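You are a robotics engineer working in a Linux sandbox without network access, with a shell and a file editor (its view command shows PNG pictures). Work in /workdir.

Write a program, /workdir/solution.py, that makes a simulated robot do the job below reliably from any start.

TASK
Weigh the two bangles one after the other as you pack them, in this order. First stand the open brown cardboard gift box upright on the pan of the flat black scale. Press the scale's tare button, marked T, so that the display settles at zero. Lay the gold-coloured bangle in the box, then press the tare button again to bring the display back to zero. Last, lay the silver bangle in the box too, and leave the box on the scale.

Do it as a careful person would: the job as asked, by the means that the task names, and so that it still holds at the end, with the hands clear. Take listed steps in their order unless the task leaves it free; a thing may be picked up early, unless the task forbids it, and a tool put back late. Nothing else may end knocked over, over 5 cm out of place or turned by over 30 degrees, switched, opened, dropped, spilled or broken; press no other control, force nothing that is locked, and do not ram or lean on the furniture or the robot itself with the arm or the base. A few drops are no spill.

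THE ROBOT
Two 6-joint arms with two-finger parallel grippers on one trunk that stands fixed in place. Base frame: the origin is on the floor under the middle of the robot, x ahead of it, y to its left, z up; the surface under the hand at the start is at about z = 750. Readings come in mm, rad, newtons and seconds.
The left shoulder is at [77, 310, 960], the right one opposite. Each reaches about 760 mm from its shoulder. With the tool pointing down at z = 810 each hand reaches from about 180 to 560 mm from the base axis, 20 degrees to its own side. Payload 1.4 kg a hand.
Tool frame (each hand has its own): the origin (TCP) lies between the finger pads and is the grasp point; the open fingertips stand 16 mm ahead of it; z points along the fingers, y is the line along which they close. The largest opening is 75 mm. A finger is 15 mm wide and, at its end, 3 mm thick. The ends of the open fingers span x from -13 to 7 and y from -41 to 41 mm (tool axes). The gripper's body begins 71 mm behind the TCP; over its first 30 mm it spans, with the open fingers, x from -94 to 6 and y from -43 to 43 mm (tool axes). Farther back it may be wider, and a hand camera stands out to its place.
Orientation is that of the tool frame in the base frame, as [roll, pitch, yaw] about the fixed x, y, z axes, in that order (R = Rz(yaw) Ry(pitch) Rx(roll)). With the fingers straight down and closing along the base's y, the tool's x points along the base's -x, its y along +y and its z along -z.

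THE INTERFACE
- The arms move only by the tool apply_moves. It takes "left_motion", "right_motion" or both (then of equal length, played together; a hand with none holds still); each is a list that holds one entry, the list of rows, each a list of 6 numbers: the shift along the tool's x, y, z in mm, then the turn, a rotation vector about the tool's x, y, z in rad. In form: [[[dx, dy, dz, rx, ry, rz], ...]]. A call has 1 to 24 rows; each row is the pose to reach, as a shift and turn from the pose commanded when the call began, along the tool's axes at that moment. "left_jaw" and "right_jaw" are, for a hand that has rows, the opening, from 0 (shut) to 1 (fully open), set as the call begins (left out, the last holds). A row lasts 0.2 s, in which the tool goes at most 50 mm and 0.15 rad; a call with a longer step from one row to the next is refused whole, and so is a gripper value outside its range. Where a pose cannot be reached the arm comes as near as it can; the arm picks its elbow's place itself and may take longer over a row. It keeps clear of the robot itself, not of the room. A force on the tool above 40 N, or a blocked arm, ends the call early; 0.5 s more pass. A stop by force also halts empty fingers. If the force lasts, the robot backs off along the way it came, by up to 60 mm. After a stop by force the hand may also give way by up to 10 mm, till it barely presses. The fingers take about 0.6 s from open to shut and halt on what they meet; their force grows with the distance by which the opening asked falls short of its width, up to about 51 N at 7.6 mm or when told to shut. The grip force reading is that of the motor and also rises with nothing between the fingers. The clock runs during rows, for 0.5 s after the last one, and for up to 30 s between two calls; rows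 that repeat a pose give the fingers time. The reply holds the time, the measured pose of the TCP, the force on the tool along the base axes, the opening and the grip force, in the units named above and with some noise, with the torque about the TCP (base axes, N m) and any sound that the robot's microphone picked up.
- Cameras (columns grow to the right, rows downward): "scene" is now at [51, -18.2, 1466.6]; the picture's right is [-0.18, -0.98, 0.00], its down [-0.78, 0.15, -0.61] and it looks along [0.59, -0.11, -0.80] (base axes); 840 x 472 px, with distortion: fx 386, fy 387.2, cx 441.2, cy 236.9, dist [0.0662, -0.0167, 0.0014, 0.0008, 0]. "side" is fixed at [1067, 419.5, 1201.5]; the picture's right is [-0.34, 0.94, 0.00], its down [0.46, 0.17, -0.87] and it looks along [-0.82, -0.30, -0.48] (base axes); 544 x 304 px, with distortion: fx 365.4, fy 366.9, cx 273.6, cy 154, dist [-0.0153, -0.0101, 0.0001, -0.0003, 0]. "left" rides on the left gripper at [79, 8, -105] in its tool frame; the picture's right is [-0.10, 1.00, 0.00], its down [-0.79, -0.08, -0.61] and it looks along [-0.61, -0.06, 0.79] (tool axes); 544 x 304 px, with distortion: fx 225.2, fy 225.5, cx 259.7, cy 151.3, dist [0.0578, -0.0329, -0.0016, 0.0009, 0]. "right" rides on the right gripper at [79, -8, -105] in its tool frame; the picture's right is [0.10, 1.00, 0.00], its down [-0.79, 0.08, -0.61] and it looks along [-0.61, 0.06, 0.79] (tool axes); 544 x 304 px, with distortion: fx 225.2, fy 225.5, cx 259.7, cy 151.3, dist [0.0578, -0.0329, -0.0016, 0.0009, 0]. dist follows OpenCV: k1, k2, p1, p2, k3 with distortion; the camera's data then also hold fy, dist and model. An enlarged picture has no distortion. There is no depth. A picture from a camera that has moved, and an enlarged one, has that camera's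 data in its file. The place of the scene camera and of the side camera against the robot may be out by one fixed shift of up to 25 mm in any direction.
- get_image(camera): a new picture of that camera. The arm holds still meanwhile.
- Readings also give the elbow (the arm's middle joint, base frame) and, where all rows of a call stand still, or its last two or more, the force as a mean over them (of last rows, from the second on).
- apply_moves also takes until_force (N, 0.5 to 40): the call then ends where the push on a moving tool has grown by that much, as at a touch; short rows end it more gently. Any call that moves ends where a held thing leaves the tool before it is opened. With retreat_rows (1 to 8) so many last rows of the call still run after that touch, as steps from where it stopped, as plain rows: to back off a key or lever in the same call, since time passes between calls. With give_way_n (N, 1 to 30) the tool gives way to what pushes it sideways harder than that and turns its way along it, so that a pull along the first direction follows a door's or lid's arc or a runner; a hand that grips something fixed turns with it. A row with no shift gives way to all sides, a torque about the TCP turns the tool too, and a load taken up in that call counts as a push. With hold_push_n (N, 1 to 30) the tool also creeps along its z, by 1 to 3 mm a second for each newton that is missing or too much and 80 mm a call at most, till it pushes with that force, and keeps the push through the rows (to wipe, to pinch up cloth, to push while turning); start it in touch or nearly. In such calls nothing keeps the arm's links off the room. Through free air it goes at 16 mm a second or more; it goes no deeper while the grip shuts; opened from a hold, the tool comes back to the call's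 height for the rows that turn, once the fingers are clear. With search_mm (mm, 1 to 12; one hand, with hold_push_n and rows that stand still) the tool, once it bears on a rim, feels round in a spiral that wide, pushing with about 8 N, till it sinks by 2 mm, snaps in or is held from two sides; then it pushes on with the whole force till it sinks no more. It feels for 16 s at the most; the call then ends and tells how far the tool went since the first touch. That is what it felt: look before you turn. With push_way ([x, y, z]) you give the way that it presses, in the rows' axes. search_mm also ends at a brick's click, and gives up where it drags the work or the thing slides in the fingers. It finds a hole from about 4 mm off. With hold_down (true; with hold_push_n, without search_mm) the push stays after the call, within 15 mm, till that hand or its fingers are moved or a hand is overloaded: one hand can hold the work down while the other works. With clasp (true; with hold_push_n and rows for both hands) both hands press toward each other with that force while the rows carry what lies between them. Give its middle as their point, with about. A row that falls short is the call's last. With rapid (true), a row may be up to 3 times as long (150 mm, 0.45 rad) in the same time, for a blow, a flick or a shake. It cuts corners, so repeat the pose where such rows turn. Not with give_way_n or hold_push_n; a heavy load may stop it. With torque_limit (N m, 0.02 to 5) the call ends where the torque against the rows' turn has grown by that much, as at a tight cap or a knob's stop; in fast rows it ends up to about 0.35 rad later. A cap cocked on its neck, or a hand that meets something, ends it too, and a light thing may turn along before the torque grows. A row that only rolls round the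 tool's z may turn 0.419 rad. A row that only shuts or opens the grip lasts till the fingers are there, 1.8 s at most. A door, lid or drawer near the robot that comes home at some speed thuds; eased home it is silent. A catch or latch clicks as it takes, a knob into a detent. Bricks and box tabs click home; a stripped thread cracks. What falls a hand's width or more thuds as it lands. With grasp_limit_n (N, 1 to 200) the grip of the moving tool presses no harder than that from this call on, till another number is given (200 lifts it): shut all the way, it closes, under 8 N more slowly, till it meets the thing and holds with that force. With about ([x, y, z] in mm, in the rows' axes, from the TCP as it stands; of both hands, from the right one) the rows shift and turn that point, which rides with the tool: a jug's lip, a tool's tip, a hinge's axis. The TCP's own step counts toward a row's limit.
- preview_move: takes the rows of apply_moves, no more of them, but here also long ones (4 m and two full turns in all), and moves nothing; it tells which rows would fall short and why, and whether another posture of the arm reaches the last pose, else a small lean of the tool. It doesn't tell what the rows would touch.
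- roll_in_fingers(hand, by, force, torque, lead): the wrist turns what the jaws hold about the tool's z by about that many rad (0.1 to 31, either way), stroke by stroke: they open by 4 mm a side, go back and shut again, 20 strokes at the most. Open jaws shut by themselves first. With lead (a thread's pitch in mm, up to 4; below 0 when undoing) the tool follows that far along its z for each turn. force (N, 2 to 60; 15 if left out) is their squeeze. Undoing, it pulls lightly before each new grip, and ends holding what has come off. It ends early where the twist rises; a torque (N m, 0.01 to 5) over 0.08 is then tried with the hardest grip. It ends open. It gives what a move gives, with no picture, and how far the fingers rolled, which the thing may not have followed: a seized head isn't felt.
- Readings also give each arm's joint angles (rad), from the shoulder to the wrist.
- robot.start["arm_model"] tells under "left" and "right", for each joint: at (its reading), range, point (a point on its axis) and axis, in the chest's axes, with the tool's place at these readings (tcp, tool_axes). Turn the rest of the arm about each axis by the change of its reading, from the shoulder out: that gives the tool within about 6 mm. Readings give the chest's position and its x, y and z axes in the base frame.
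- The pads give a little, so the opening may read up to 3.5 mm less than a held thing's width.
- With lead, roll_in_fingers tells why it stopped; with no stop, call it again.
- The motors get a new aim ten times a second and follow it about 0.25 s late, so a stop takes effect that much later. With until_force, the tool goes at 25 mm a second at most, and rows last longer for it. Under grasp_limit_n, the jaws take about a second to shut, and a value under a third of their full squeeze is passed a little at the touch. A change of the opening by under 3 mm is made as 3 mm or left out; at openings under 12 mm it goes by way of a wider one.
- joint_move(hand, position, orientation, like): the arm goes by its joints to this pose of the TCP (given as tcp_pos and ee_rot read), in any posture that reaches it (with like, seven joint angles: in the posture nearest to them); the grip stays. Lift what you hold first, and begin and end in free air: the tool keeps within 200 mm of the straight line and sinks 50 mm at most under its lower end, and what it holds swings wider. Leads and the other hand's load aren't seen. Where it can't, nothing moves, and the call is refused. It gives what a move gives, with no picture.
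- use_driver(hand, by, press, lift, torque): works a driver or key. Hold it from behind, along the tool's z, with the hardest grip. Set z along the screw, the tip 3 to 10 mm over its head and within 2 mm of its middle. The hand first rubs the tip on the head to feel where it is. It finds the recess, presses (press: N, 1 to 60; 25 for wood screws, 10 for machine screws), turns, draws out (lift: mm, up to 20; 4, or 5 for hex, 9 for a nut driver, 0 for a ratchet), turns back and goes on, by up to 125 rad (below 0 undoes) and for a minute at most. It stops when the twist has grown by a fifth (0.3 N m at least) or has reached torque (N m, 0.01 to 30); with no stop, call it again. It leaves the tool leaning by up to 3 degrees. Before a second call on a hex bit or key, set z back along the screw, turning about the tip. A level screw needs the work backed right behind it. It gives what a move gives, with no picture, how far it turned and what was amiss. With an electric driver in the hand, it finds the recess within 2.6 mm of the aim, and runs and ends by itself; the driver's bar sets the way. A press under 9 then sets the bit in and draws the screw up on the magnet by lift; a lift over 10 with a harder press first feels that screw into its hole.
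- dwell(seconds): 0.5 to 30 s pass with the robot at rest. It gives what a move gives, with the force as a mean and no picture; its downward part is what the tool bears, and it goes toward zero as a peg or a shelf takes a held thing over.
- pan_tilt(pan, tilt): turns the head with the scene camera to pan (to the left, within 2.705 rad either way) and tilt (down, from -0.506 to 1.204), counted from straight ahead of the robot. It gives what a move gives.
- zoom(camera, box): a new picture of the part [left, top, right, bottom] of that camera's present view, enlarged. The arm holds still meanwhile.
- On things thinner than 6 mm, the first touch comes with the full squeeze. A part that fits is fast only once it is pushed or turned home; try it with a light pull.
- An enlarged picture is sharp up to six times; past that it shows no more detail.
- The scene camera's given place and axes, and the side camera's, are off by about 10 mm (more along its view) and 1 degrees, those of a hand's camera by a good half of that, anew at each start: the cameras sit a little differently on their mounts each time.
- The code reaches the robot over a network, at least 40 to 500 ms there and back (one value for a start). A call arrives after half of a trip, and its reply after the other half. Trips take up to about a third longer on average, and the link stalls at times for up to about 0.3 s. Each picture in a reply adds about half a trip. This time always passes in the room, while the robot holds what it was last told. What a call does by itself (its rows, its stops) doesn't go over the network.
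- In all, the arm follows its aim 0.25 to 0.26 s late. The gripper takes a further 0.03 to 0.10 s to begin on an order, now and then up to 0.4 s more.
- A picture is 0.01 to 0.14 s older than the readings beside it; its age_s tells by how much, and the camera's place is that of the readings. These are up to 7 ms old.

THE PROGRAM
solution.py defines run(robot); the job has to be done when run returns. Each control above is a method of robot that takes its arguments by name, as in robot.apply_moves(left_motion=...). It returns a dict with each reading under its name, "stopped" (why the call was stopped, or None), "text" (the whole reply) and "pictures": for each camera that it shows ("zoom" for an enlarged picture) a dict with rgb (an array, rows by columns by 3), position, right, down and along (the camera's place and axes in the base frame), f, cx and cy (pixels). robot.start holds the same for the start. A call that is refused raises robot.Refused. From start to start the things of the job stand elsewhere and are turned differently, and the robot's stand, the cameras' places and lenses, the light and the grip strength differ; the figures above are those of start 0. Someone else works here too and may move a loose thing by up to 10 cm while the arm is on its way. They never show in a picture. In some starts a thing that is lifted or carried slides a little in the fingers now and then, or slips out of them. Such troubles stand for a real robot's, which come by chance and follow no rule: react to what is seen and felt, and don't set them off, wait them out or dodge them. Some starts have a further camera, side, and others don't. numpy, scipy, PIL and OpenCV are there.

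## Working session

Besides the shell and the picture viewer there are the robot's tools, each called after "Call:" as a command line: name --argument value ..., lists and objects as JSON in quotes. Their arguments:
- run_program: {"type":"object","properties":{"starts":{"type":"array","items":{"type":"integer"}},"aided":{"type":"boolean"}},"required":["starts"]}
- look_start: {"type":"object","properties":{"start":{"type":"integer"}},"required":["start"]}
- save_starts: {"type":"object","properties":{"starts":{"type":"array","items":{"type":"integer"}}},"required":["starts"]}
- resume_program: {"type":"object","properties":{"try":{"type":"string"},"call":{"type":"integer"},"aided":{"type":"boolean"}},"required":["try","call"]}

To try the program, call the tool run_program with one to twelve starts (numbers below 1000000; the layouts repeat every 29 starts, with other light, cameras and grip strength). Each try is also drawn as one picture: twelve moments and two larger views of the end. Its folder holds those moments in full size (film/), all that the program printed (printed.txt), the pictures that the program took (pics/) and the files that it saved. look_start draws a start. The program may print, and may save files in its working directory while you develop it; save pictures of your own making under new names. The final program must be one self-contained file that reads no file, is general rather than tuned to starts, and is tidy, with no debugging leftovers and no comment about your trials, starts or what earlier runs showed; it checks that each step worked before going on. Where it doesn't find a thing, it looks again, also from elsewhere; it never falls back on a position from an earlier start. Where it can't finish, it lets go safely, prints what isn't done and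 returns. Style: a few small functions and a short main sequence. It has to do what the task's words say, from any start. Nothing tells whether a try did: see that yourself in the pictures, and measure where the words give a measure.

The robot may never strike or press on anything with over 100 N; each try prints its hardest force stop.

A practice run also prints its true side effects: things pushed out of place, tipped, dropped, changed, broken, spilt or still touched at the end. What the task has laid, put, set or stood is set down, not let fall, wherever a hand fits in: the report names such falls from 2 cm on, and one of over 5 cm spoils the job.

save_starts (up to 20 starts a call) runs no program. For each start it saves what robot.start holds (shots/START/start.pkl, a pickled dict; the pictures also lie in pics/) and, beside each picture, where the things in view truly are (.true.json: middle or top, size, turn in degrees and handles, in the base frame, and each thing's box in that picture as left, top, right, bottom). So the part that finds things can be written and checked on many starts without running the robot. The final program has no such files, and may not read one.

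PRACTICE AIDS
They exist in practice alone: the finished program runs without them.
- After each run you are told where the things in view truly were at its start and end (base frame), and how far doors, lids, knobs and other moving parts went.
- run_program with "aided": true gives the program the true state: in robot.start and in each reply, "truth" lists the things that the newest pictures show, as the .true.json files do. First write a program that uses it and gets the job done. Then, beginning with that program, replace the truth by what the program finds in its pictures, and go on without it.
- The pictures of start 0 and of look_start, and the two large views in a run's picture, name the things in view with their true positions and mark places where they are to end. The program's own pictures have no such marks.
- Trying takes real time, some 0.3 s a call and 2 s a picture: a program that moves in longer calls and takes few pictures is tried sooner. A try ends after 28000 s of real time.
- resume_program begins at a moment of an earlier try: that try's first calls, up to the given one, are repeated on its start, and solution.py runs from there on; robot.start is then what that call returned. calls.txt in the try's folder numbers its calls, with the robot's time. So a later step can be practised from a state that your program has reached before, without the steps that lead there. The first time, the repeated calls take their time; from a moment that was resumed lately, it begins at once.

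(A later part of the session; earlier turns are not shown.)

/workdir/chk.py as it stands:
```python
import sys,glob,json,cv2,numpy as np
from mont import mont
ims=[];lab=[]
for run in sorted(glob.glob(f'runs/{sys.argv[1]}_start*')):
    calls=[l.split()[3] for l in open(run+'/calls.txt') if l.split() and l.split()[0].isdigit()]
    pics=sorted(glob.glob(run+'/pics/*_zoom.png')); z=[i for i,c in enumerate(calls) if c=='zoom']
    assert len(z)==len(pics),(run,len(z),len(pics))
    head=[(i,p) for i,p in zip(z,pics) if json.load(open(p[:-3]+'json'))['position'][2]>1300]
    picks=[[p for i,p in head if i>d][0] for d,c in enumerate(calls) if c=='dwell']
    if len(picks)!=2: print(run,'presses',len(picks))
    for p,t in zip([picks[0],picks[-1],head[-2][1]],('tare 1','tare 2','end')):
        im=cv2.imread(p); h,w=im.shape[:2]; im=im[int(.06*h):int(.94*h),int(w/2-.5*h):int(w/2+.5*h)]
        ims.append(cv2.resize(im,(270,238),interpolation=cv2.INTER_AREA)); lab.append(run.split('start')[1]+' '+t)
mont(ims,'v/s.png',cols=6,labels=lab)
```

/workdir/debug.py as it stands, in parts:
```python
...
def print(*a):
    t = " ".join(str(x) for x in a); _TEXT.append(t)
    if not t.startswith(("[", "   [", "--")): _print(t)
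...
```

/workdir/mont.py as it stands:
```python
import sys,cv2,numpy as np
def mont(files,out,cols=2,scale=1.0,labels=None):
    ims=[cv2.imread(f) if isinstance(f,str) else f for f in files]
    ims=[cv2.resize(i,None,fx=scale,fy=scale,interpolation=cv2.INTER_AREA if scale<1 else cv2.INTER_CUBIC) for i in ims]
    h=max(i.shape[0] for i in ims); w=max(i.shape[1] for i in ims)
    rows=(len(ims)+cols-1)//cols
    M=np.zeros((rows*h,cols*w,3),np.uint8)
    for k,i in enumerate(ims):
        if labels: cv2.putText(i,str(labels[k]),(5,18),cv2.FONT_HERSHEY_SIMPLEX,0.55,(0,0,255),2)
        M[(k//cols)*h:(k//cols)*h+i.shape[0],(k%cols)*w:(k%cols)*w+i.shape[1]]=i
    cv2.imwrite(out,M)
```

Call:
run_program --starts '[233,235,237,239,241,243,245,247,248,249,250,251]'

```text
start 233: the program ran to its end; ended at 302 s after 157 calls; force stops 0; side effects: none; picture: runs/036_start233/film.png
truly, at the start (base frame, mm): gift box middle [722.0, 319.0, 764.0], turned 10.0 degrees; kitchen scale pan top [515.0, 51.0, 768.0], turned -135.0 degrees; kitchen scale tare button middle [402.0, 86.0, 769.0], slid to -0.0 (shut 0.0, open 2.0); brass bangle middle [243.0, -64.0, 752.0], turned -52.0 degrees; gift box top [722.0, 319.0, 751.0], turned 10.0 degrees; silver bangle middle [401.0, -121.0, 752.0], turned -136.0 degrees; kitchen scale middle [502.0, 64.0, 759.0], turned -135.0 degrees; pliers middle [559.0, -188.0, 758.0], turned -65.0 degrees; teaspoon middle [453.0, -311.0, 757.0], turned -50.0 degrees; ruler middle [545.0, -304.0, 751.0], turned -43.0 degrees
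truly, at the end (base frame, mm): gift box middle [507.0, 50.0, 782.0], turned 14.0 degrees; kitchen scale pan top [515.0, 51.0, 768.0], turned -135.0 degrees; kitchen scale tare button middle [402.0, 86.0, 769.0], slid to -0.0 (shut 0.0, open 2.0); brass bangle middle [513.0, 57.0, 772.0], turned -169.0 degrees; gift box top [507.0, 50.0, 769.0], turned 14.0 degrees; silver bangle middle [510.0, 50.0, 777.0], turned -129.0 degrees
truly, parts that move: kitchen scale tare button slides from 0 (shut) to 2 (open) mm: -0 at the start, -0 to 1.1 on the way, -0 at the end; bead organiser lid turns from 0 (shut) to 110 (open) degrees: -0 at the start, -0 to -0 on the way, -0 at the end; 4 mm gold ring lid turns from 0 (shut) to 105 (open) degrees: -0 at the start, -0 to -0 on the way, -0 at the end; 4 mm silver ring lid turns from 0 (shut) to 105 (open) degrees: -0 at the start, -0 to -0 on the way, -0 at the end; middle left bead cabinet drawer slides from 0 (shut) to 125 (open) mm: 0 at the start, 0 to 0 on the way, 0 at the end; top left bead cabinet drawer slides from 0 (shut) to 125 (open) mm: 0 at the start, 0 to 0 on the way, 0 at the end; top right bead cabinet drawer slides from 0 (shut) to 125 (open) mm: 0 at the start, 0 to 0 on the way, 0 at the end; middle right bead cabinet drawer slides from 0 (shut) to 125 (open) mm: 0 at the start, 0 to 0 on the way, 0 at the end
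Done: both bangles are weighed and lie in the box on the scale.

start 235: the program ran to its end; ended at 274 s after 193 calls; force stops 0; side effects: none; picture: runs/036_start235/film.png
truly, at the start (base frame, mm): gift box middle [696.0, 113.0, 764.0], turned -175.0 degrees; kitchen scale pan top [550.0, -55.0, 768.0], turned -135.0 degrees; kitchen scale tare button middle [438.0, -21.0, 769.0], slid to -0.0 (shut 0.0, open 2.0); brass bangle middle [337.0, -274.0, 752.0], turned 79.0 degrees; gift box top [696.0, 113.0, 751.0], turned -175.0 degrees; silver bangle middle [438.0, -212.0, 752.0], turned 122.0 degrees; pliers middle [595.0, -294.0, 758.0], turned -65.0 degrees; teaspoon middle [488.0, -417.0, 757.0], turned -50.0 degrees; kitchen scale middle [537.0, -42.0, 759.0], turned -135.0 degrees; ruler middle [580.0, -410.0, 751.0], turned -43.0 degrees
truly, at the end (base frame, mm): gift box middle [543.0, -56.0, 782.0], turned 166.0 degrees; kitchen scale pan top [550.0, -55.0, 768.0], turned -135.0 degrees; kitchen scale tare button middle [438.0, -21.0, 769.0], slid to -0.0 (shut 0.0, open 2.0); brass bangle middle [548.0, -53.0, 772.0], turned 74.0 degrees; gift box top [543.0, -56.0, 769.0], turned 166.0 degrees; silver bangle middle [545.0, -56.0, 777.0], turned 116.0 degrees
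truly, parts that move: kitchen scale tare button slides from 0 (shut) to 2 (open) mm: -0 at the start, -0 to 1 on the way, -0 at the end; bead organiser lid turns from 0 (shut) to 110 (open) degrees: -0 at the start, -0 to -0 on the way, -0 at the end
Done: both bangles are weighed and lie in the box on the scale.

start 237: the program ran to its end; ended at 248 s after 177 calls; force stops 0; side effects: none; picture: runs/036_start237/film.png
truly, at the start (base frame, mm): gift box middle [612.0, 165.0, 764.0], turned -43.0 degrees; kitchen scale pan top [585.0, -20.0, 768.0], turned -135.0 degrees; kitchen scale tare button middle [473.0, 15.0, 769.0], slid to -0.0 (shut 0.0, open 2.0); brass bangle middle [360.0, -234.0, 752.0], turned 126.0 degrees; gift box top [612.0, 165.0, 751.0], turned -43.0 degrees; silver bangle middle [453.0, -117.0, 752.0], turned 17.0 degrees; pliers middle [630.0, -259.0, 758.0], turned -65.0 degrees; teaspoon middle [523.0, -382.0, 757.0], turned -50.0 degrees; kitchen scale middle [573.0, -7.0, 759.0], turned -135.0 degrees; ruler middle [615.0, -375.0, 751.0], turned -43.0 degrees
truly, at the end (base frame, mm): gift box middle [583.0, -26.0, 782.0], turned -17.0 degrees; kitchen scale pan top [585.0, -20.0, 768.0], turned -135.0 degrees; kitchen scale tare button middle [473.0, 15.0, 769.0], slid to -0.0 (shut 0.0, open 2.0); brass bangle middle [586.0, -20.0, 772.0], turned 137.0 degrees; gift box top [583.0, -26.0, 769.0], turned -17.0 degrees; silver bangle middle [590.0, -27.0, 777.0], turned 39.0 degrees
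truly, parts that move: kitchen scale tare button slides from 0 (shut) to 2 (open) mm: -0 at the start, -0 to 2 on the way, -0 at the end; bead organiser lid turns from 0 (shut) to 110 (open) degrees: -0 at the start, -0 to -0 on the way, -0 at the end; middle second bead cabinet drawer slides from 0 (shut) to 125 (open) mm: 0 at the start, 0 to 0 on the way, 0 at the end; bottom third bead cabinet drawer slides from 0 (shut) to 125 (open) mm: 0 at the start, 0 to 0 on the way, 0 at the end; bottom second bead cabinet drawer slides from 0 (shut) to 125 (open) mm: 0 at the start, 0 to 0 on the way, 0 at the end
Done: both bangles are weighed and lie in the box on the scale.

start 239: the program ran to its end; ended at 294 s after 181 calls; force stops 0; side effects: none; picture: runs/036_start239/film.png
truly, at the start (base frame, mm): gift box middle [649.0, 51.0, 764.0], turned -34.0 degrees; kitchen scale pan top [479.0, -55.0, 768.0], turned -135.0 degrees; kitchen scale tare button middle [367.0, -21.0, 769.0], slid to -0.0 (shut 0.0, open 2.0); brass bangle middle [240.0, -233.0, 752.0], turned -72.0 degrees; gift box top [649.0, 51.0, 751.0], turned -34.0 degrees; silver bangle middle [349.0, -122.0, 752.0], turned -46.0 degrees; pliers middle [524.0, -294.0, 758.0], turned -65.0 degrees; teaspoon middle [417.0, -417.0, 757.0], turned -50.0 degrees; kitchen scale middle [467.0, -42.0, 759.0], turned -135.0 degrees; ruler middle [509.0, -410.0, 751.0], turned -43.0 degrees
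truly, at the end (base frame, mm): gift box middle [479.0, -53.0, 782.0], turned -36.0 degrees; kitchen scale pan top [479.0, -55.0, 768.0], turned -135.0 degrees; kitchen scale tare button middle [367.0, -21.0, 769.0], slid to -0.0 (shut 0.0, open 2.0); brass bangle middle [484.0, -53.0, 772.0], turned 140.0 degrees; gift box top [479.0, -53.0, 769.0], turned -36.0 degrees; silver bangle middle [487.0, -51.0, 777.0], turned -54.0 degrees
truly, parts that move: kitchen scale tare button slides from 0 (shut) to 2 (open) mm: -0 at the start, -0 to 1.7 on the way, -0 at the end; bead organiser lid turns from 0 (shut) to 110 (open) degrees: -0 at the start, -0 to -0 on the way, -0 at the end; 4 mm gold ring lid turns from 0 (shut) to 105 (open) degrees: -0 at the start, -0 to -0 on the way, -0 at the end; 5 mm gold ring lid turns from 0 (shut) to 105 (open) degrees: -0 at the start, -0 to -0 on the way, -0 at the end; top right bead cabinet drawer slides from 0 (shut) to 125 (open) mm: 0 at the start, 0 to 0 on the way, 0 at the end; middle right bead cabinet drawer slides from 0 (shut) to 125 (open) mm: 0 at the start, 0 to 0 on the way, 0 at the end; top third bead cabinet drawer slides from 0 (shut) to 125 (open) mm: 0 at the start, 0 to 0 on the way, 0 at the end; middle third bead cabinet drawer slides from 0 (shut) to 125 (open) mm: 0 at the start, 0 to 0 on the way, 0 at the end
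Done: both bangles are weighed and lie in the box on the scale.

start 241: the program ran to its end; ended at 266 s after 161 calls; force stops 0; side effects: none; picture: runs/036_start241/film.png
truly, at the start (base frame, mm): gift box middle [699.0, 139.0, 764.0], turned 166.0 degrees; kitchen scale pan top [550.0, -55.0, 768.0], turned -135.0 degrees; kitchen scale tare button middle [438.0, -21.0, 769.0], slid to -0.0 (shut 0.0, open 2.0); brass bangle middle [361.0, -195.0, 752.0], turned 135.0 degrees; gift box top [699.0, 139.0, 751.0], turned 166.0 degrees; silver bangle middle [454.0, -231.0, 752.0], turned 44.0 degrees; pliers middle [595.0, -294.0, 758.0], turned -65.0 degrees; teaspoon middle [488.0, -417.0, 757.0], turned -50.0 degrees; kitchen scale middle [537.0, -42.0, 759.0], turned -135.0 degrees; ruler middle [580.0, -410.0, 751.0], turned -43.0 degrees
truly, at the end (base frame, mm): gift box middle [544.0, -59.0, 782.0], turned 73.0 degrees; kitchen scale pan top [550.0, -55.0, 768.0], turned -135.0 degrees; kitchen scale tare button middle [438.0, -21.0, 769.0], slid to -0.0 (shut 0.0, open 2.0); brass bangle middle [547.0, -55.0, 772.0], turned 138.0 degrees; gift box top [544.0, -59.0, 769.0], turned 73.0 degrees; silver bangle middle [546.0, -57.0, 777.0], turned 48.0 degrees
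truly, parts that move: kitchen scale tare button slides from 0 (shut) to 2 (open) mm: -0 at the start, -0 to 1.8 on the way, -0 at the end; bead organiser lid turns from 0 (shut) to 110 (open) degrees: -0 at the start, -0 to -0 on the way, -0 at the end
Done: both bangles are weighed and lie in the box on the scale.

start 243: the program ran to its end; ended at 305 s after 169 calls; force stops 0; side effects: none; picture: runs/036_start243/film.png
truly, at the start (base frame, mm): gift box middle [561.0, 141.0, 764.0], turned -19.0 degrees; kitchen scale pan top [479.0, -55.0, 768.0], turned -135.0 degrees; kitchen scale tare button middle [367.0, -21.0, 769.0], slid to -0.0 (shut 0.0, open 2.0); brass bangle middle [257.0, -180.0, 752.0], turned 65.0 degrees; gift box top [561.0, 141.0, 751.0], turned -19.0 degrees; silver bangle middle [301.0, -318.0, 752.0], turned -50.0 degrees; pliers middle [524.0, -294.0, 758.0], turned -65.0 degrees; teaspoon middle [417.0, -417.0, 757.0], turned -50.0 degrees; kitchen scale middle [467.0, -42.0, 759.0], turned -135.0 degrees; ruler middle [509.0, -410.0, 751.0], turned -43.0 degrees
truly, at the end (base frame, mm): gift box middle [473.0, -59.0, 782.0], turned -31.0 degrees; kitchen scale pan top [479.0, -55.0, 768.0], turned -135.0 degrees; kitchen scale tare button middle [367.0, -21.0, 769.0], slid to -0.0 (shut 0.0, open 2.0); brass bangle middle [471.0, -59.0, 772.0], turned 82.0 degrees; gift box top [473.0, -59.0, 769.0], turned -31.0 degrees; silver bangle middle [477.0, -61.0, 777.0], turned -19.0 degrees
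truly, parts that move: kitchen scale tare button slides from 0 (shut) to 2 (open) mm: -0 at the start, -0 to 1.7 on the way, -0 at the end; bead organiser lid turns from 0 (shut) to 110 (open) degrees: -0 at the start, -0 to -0 on the way, -0 at the end; top right bead cabinet drawer slides from 0 (shut) to 125 (open) mm: 0 at the start, 0 to 0 on the way, 0 at the end; middle right bead cabinet drawer slides from 0 (shut) to 125 (open) mm: 0 at the start, 0 to 0 on the way, 0 at the end; top third bead cabinet drawer slides from 0 (shut) to 125 (open) mm: 0 at the start, 0 to 0 on the way, 0 at the end; middle third bead cabinet drawer slides from 0 (shut) to 125 (open) mm: 0 at the start, 0 to 0 on the way, 0 at the end; bottom third bead cabinet drawer slides from 0 (shut) to 125 (open) mm: 0 at the start, 0 to 0 on the way, 0 at the end; top second bead cabinet drawer slides from 0 (shut) to 125 (open) mm: 0 at the start, 0 to 0 on the way, 0 at the end
Done: both bangles are weighed and lie in the box on the scale.

start 245: the program ran to its end; ended at 482 s after 235 calls; force stops 0; side effects: none; picture: runs/036_start245/film.png
truly, at the start (base frame, mm): gift box middle [617.0, 226.0, 764.0], turned 54.0 degrees; kitchen scale pan top [515.0, -20.0, 768.0], turned -135.0 degrees; kitchen scale tare button middle [402.0, 15.0, 769.0], slid to -0.0 (shut 0.0, open 2.0); brass bangle middle [298.0, -105.0, 752.0], turned -60.0 degrees; gift box top [617.0, 226.0, 751.0], turned 54.0 degrees; silver bangle middle [351.0, -267.0, 752.0], turned 105.0 degrees; kitchen scale middle [502.0, -7.0, 759.0], turned -135.0 degrees; pliers middle [559.0, -259.0, 758.0], turned -65.0 degrees; teaspoon middle [453.0, -382.0, 757.0], turned -50.0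 degrees; ruler middle [544.0, -375.0, 751.0], turned -43.0 degrees
truly, at the end (base frame, mm): gift box middle [508.0, -22.0, 782.0], turned 73.0 degrees; kitchen scale pan top [515.0, -20.0, 768.0], turned -135.0 degrees; kitchen scale tare button middle [402.0, 15.0, 769.0], slid to -0.0 (shut 0.0, open 2.0); brass bangle middle [525.0, -28.0, 786.0], turned 59.0 degrees; gift box top [508.0, -22.0, 769.0], turned 73.0 degrees; silver bangle middle [504.0, -19.0, 782.0], turned 97.0 degrees
truly, parts that move: kitchen scale tare button slides from 0 (shut) to 2 (open) mm: -0 at the start, -0 to 1.5 on the way, -0 at the end; bead organiser lid turns from 0 (shut) to 110 (open) degrees: -0 at the start, -0 to -0 on the way, -0 at the end; top right bead cabinet drawer slides from 0 (shut) to 125 (open) mm: 0 at the start, 0 to 0 on the way, 0 at the end; top third bead cabinet drawer slides from 0 (shut) to 125 (open) mm: 0 at the start, 0 to 0 on the way, 0 at the end; middle third bead cabinet drawer slides from 0 (shut) to 125 (open) mm: 0 at the start, 0 to 0 on the way, 0 at the end; bottom third bead cabinet drawer slides from 0 (shut) to 125 (open) mm: 0 at the start, 0 to 0 on the way, 0 at the end; top second bead cabinet drawer slides from 0 (shut) to 125 (open) mm: 0 at the start, 0 to 0 on the way, 0 at the end
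Setback: the box is no longer seen where it was
Done: both bangles are weighed and lie in the box on the scale.

start 247: the program ran to its end; ended at 224 s after 155 calls; force stops 0; side effects: none; picture: runs/036_start247/film.png
truly, at the start (base frame, mm): gift box middle [694.0, 154.0, 764.0], turned 118.0 degrees; kitchen scale pan top [550.0, 16.0, 768.0], turned -135.0 degrees; kitchen scale tare button middle [438.0, 50.0, 769.0], slid to -0.0 (shut 0.0, open 2.0); brass bangle middle [317.0, -103.0, 752.0], turned -160.0 degrees; gift box top [694.0, 154.0, 751.0], turned 118.0 degrees; silver bangle middle [416.0, -175.0, 752.0], turned 149.0 degrees; kitchen scale middle [537.0, 28.0, 759.0], turned -135.0 degrees; pliers middle [595.0, -223.0, 758.0], turned -65.0 degrees; teaspoon middle [488.0, -346.0, 757.0], turned -50.0 degrees; ruler middle [580.0, -339.0, 751.0], turned -43.0 degrees
truly, at the end (base frame, mm): gift box middle [542.0, 13.0, 782.0], turned 82.0 degrees; kitchen scale pan top [550.0, 16.0, 768.0], turned -135.0 degrees; kitchen scale tare button middle [438.0, 50.0, 769.0], slid to -0.0 (shut 0.0, open 2.0); brass bangle middle [549.0, 9.0, 772.0], turned -145.0 degrees; gift box top [542.0, 13.0, 769.0], turned 82.0 degrees; silver bangle middle [542.0, 13.0, 777.0], turned 149.0 degrees
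truly, parts that move: kitchen scale tare button slides from 0 (shut) to 2 (open) mm: -0 at the start, -0 to 2 on the way, -0 at the end; bead organiser lid turns from 0 (shut) to 110 (open) degrees: -0 at the start, -0 to -0 on the way, -0 at the end; middle left bead cabinet drawer slides from 0 (shut) to 125 (open) mm: 0 at the start, 0 to 0 on the way, 0 at the end; top right bead cabinet drawer slides from 0 (shut) to 125 (open) mm: 0 at the start, 0 to 0 on the way, 0 at the end; middle right bead cabinet drawer slides from 0 (shut) to 125 (open) mm: 0 at the start, 0 to 0 on the way, 0 at the end; middle third bead cabinet drawer slides from 0 (shut) to 125 (open) mm: 0 at the start, 0 to 0 on the way, 0 at the end; bottom right bead cabinet drawer slides from 0 (shut) to 125 (open) mm: 0 at the start, 0 to 0 on the way, 0 at the end; bottom third bead cabinet drawer slides from 0 (shut) to 125 (open) mm: 0 at the start, 0 to 0 on the way, 0 at the end
Done: both bangles are weighed and lie in the box on the scale.

start 248: the program ran to its end; ended at 313 s after 164 calls; force stops 0; side effects: none; picture: runs/036_start248/film.png
truly, at the start (base frame, mm): gift box middle [662.0, 277.0, 764.0], turned 46.0 degrees; kitchen scale pan top [515.0, 51.0, 768.0], turned -135.0 degrees; kitchen scale tare button middle [402.0, 86.0, 769.0], slid to -0.0 (shut 0.0, open 2.0); brass bangle middle [245.0, -89.0, 752.0], turned -44.0 degrees; gift box top [662.0, 277.0, 751.0], turned 46.0 degrees; silver bangle middle [356.0, -161.0, 752.0], turned 179.0 degrees; kitchen scale middle [502.0, 64.0, 759.0], turned -135.0 degrees; pliers middle [559.0, -188.0, 758.0], turned -65.0 degrees; teaspoon middle [453.0, -311.0, 757.0], turned -50.0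 degrees; ruler middle [544.0, -304.0, 751.0], turned -43.0 degrees
truly, at the end (base frame, mm): gift box middle [507.0, 52.0, 782.0], turned 21.0 degrees; kitchen scale pan top [515.0, 51.0, 768.0], turned -135.0 degrees; kitchen scale tare button middle [402.0, 86.0, 769.0], slid to -0.0 (shut 0.0, open 2.0); brass bangle middle [511.0, 58.0, 772.0], turned 164.0 degrees; gift box top [507.0, 52.0, 769.0], turned 21.0 degrees; silver bangle middle [510.0, 52.0, 777.0], turned 177.0 degrees
truly, parts that move: kitchen scale tare button slides from 0 (shut) to 2 (open) mm: -0 at the start, -0 to 1 on the way, -0 at the end; bead organiser lid turns from 0 (shut) to 110 (open) degrees: -0 at the start, -0 to -0 on the way, -0 at the end; middle left bead cabinet drawer slides from 0 (shut) to 125 (open) mm: 0 at the start, 0 to 0 on the way, 0 at the end; top right bead cabinet drawer slides from 0 (shut) to 125 (open) mm: 0 at the start, 0 to 0 on the way, 0 at the end; middle right bead cabinet drawer slides from 0 (shut) to 125 (open) mm: 0 at the start, 0 to 0 on the way, 0 at the end; top third bead cabinet drawer slides from 0 (shut) to 125 (open) mm: 0 at the start, 0 to 0 on the way, 0 at the end; middle third bead cabinet drawer slides from 0 (shut) to 125 (open) mm: 0 at the start, 0 to 0 on the way, 0 at the end; bottom right bead cabinet drawer slides from 0 (shut) to 125 (open) mm: 0 at the start, 0 to 0 on the way, 0 at the end
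Done: both bangles are weighed and lie in the box on the scale.

start 249: the program ran to its end; ended at 225 s after 168 calls; force stops 0; side effects: none; picture: runs/036_start249/film.png
truly, at the start (base frame, mm): gift box middle [627.0, 221.0, 764.0], turned -164.0 degrees; kitchen scale pan top [550.0, 16.0, 768.0], turned -135.0 degrees; kitchen scale tare button middle [438.0, 50.0, 769.0], slid to -0.0 (shut 0.0, open 2.0); brass bangle middle [373.0, -20.0, 752.0], turned -155.0 degrees; gift box top [627.0, 221.0, 751.0], turned -164.0 degrees; silver bangle middle [359.0, -204.0, 752.0], turned 61.0 degrees; kitchen scale middle [537.0, 28.0, 759.0], turned -135.0 degrees; pliers middle [595.0, -223.0, 758.0], turned -65.0 degrees; teaspoon middle [488.0, -346.0, 757.0], turned -50.0 degrees; ruler middle [580.0, -339.0, 751.0], turned -43.0 degrees
truly, at the end (base frame, mm): gift box middle [544.0, 12.0, 782.0], turned 180.0 degrees; kitchen scale pan top [550.0, 16.0, 768.0], turned -135.0 degrees; kitchen scale tare button middle [438.0, 50.0, 769.0], slid to -0.0 (shut 0.0, open 2.0); brass bangle middle [548.0, 14.0, 772.0], turned -168.0 degrees; gift box top [544.0, 12.0, 769.0], turned 180.0 degrees; silver bangle middle [544.0, 19.0, 777.0], turned 65.0 degrees
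truly, parts that move: kitchen scale tare button slides from 0 (shut) to 2 (open) mm: -0 at the start, -0 to 1.1 on the way, -0 at the end; bead organiser lid turns from 0 (shut) to 110 (open) degrees: -0 at the start, -0 to -0 on the way, -0 at the end; top right bead cabinet drawer slides from 0 (shut) to 125 (open) mm: 0 at the start, 0 to 0 on the way, 0 at the end; top third bead cabinet drawer slides from 0 (shut) to 125 (open) mm: 0 at the start, 0 to 0 on the way, 0 at the end; bottom third bead cabinet drawer slides from 0 (shut) to 125 (open) mm: 0 at the start, 0 to 0 on the way, 0 at the end; top second bead cabinet drawer slides from 0 (shut) to 125 (open) mm: 0 at the start, 0 to 0 on the way, 0 at the end; middle second bead cabinet drawer slides from 0 (shut) to 125 (open) mm: 0 at the start, 0 to 0 on the way, 0 at the end
Done: both bangles are weighed and lie in the box on the scale.

start 250: the program ran to its end; ended at 259 s after 158 calls; force stops 0; side effects: none; picture: runs/036_start250/film.png
truly, at the start (base frame, mm): gift box middle [659.0, 165.0, 764.0], turned -53.0 degrees; kitchen scale pan top [550.0, 16.0, 768.0], turned -135.0 degrees; kitchen scale tare button middle [438.0, 50.0, 769.0], slid to -0.0 (shut 0.0, open 2.0); brass bangle middle [344.0, -117.0, 752.0], turned -139.0 degrees; gift box top [659.0, 165.0, 751.0], turned -53.0 degrees; silver bangle middle [437.0, -171.0, 752.0], turned -34.0 degrees; kitchen scale middle [537.0, 28.0, 759.0], turned -135.0 degrees; pliers middle [595.0, -223.0, 758.0], turned -65.0 degrees; teaspoon middle [488.0, -346.0, 757.0], turned -50.0 degrees; ruler middle [580.0, -339.0, 751.0], turned -43.0 degrees
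truly, at the end (base frame, mm): gift box middle [546.0, 16.0, 782.0], turned -14.0 degrees; kitchen scale pan top [550.0, 16.0, 768.0], turned -135.0 degrees; kitchen scale tare button middle [438.0, 50.0, 769.0], slid to -0.0 (shut 0.0, open 2.0); brass bangle middle [550.0, 14.0, 772.0], turned -117.0 degrees; gift box top [546.0, 16.0, 769.0], turned -14.0 degrees; silver bangle middle [552.0, 22.0, 777.0], turned -16.0 degrees
truly, parts that move: kitchen scale tare button slides from 0 (shut) to 2 (open) mm: -0 at the start, -0 to 2 on the way, -0 at the end; bead organiser lid turns from 0 (shut) to 110 (open) degrees: -0 at the start, -0 to -0 on the way, -0 at the end; middle third bead cabinet drawer slides from 0 (shut) to 125 (open) mm: 0 at the start, 0 to 0 on the way, 0 at the end; bottom third bead cabinet drawer slides from 0 (shut) to 125 (open) mm: 0 at the start, 0 to 0 on the way, 0 at the end; middle second bead cabinet drawer slides from 0 (shut) to 125 (open) mm: 0 at the start, 0 to 0 on the way, 0 at the end; top second bead cabinet drawer slides from 0 (shut) to 125 (open) mm: 0 at the start, 0 to 0 on the way, 0 at the end
Done: both bangles are weighed and lie in the box on the scale.

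start 251: the program ran to its end; ended at 235 s after 167 calls; force stops 0; side effects: none; picture: runs/036_start251/film.png
truly, at the start (base frame, mm): gift box middle [656.0, 143.0, 764.0], turned 162.0 degrees; kitchen scale pan top [550.0, 16.0, 768.0], turned -135.0 degrees; kitchen scale tare button middle [438.0, 50.0, 769.0], slid to -0.0 (shut 0.0, open 2.0); brass bangle middle [286.0, -116.0, 752.0], turned -176.0 degrees; gift box top [656.0, 143.0, 751.0], turned 163.0 degrees; silver bangle middle [482.0, -125.0, 752.0], turned 135.0 degrees; pliers middle [595.0, -223.0, 758.0], turned -65.0 degrees; kitchen scale middle [537.0, 28.0, 759.0], turned -135.0 degrees; teaspoon middle [488.0, -346.0, 757.0], turned -50.0 degrees; ruler middle [580.0, -339.0, 751.0], turned -43.0 degrees
truly, at the end (base frame, mm): gift box middle [547.0, 7.0, 782.0], turned 168.0 degrees; kitchen scale pan top [550.0, 16.0, 768.0], turned -135.0 degrees; kitchen scale tare button middle [438.0, 50.0, 769.0], slid to -0.0 (shut 0.0, open 2.0); brass bangle middle [550.0, 11.0, 772.0], turned 175.0 degrees; gift box top [547.0, 7.0, 769.0], turned 168.0 degrees; silver bangle middle [555.0, 6.0, 777.0], turned 126.0 degrees
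truly, parts that move: kitchen scale tare button slides from 0 (shut) to 2 (open) mm: -0 at the start, -0 to 1.3 on the way, -0 at the end; bead organiser lid turns from 0 (shut) to 110 (open) degrees: -0 at the start, -0 to -0 on the way, -0 at the end; top right bead cabinet drawer slides from 0 (shut) to 125 (open) mm: 0 at the start, 0 to 0 on the way, 0 at the end; middle right bead cabinet drawer slides from 0 (shut) to 125 (open) mm: 0 at the start, 0 to 0 on the way, 0 at the end; top third bead cabinet drawer slides from 0 (shut) to 125 (open) mm: 0 at the start, 0 to 0 on the way, 0 at the end; middle third bead cabinet drawer slides from 0 (shut) to 125 (open) mm: 0 at the start, 0 to 0 on the way, 0 at the end; bottom right bead cabinet drawer slides from 0 (shut) to 125 (open) mm: 0 at the start, 0 to 0 on the way, 0 at the end
Done: both bangles are weighed and lie in the box on the scale.
```

```bash
cd /workdir && python3 chk.py $(ls runs | tail -1 | cut -c1-3)
```

```text
(no output)
```

View /workdir/v/s.png

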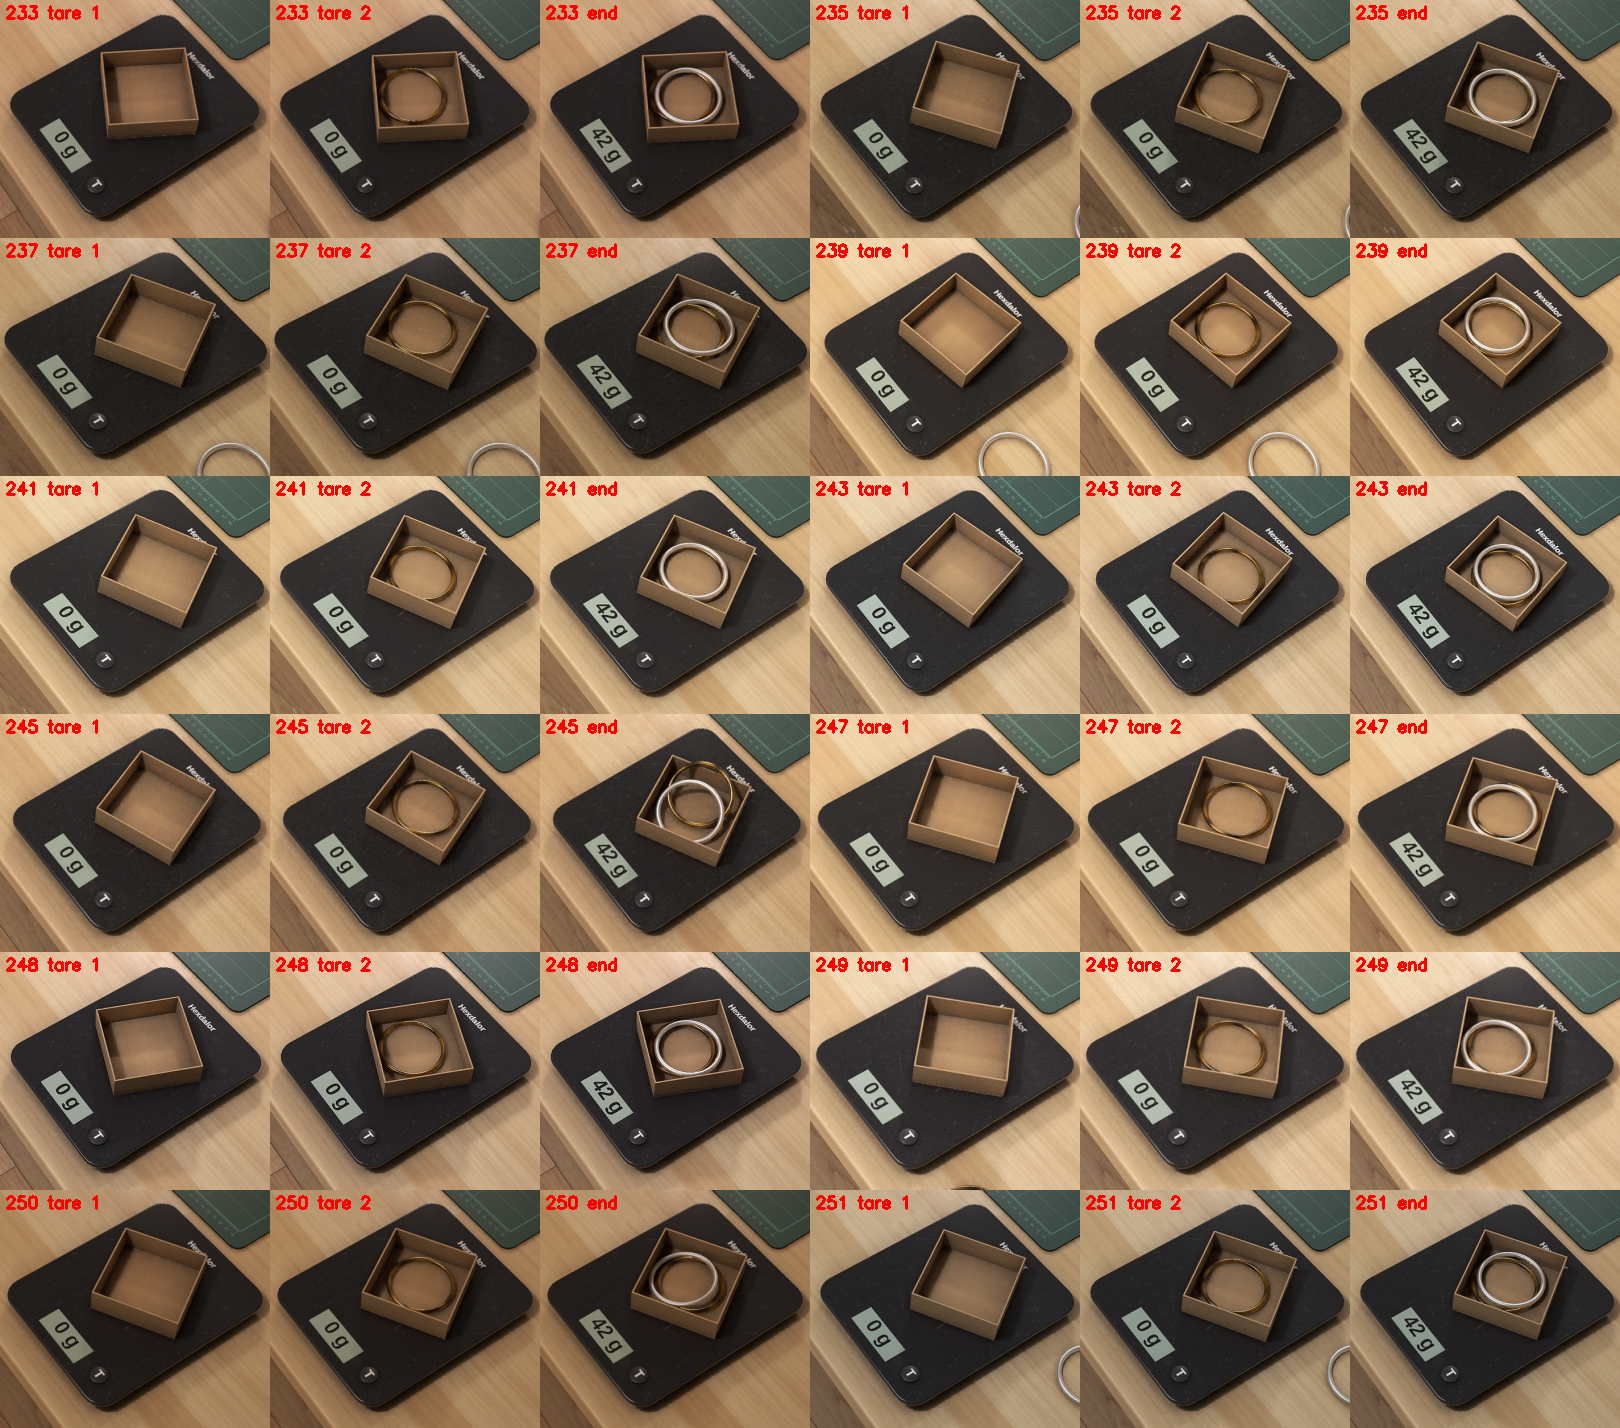

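```bash
cd /workdir && python3 - <<'EOF'
import glob,cv2
from mont import mont
run='runs/036_start245'
calls=[l.split()[3] for l in open(run+'/calls.txt') if l.split() and l.split()[0].isdigit()]
pics=sorted(glob.glob(run+'/pics/*_zoom.png')); z=[i+1 for i,c in enumerate(calls) if c=='zoom']
S=[(i,p) for i,p in zip(z,pics) if i>=136]
print([i for i,p in S])
mont([cv2.resize(cv2.imread(p),(326,182),interpolation=cv2.INTER_AREA) for i,p in S],'v/s.png',cols=5,labels=[i for i,p in S])
EOF
```

```text
[139, 141, 143, 150, 152, 153, 155, 156, 167, 168, 169, 170, 173, 175, 177, 181, 183, 184, 186, 187, 198, 199, 200, 201, 204, 206, 208, 216, 218, 219, 229, 230, 231, 234, 235]
```

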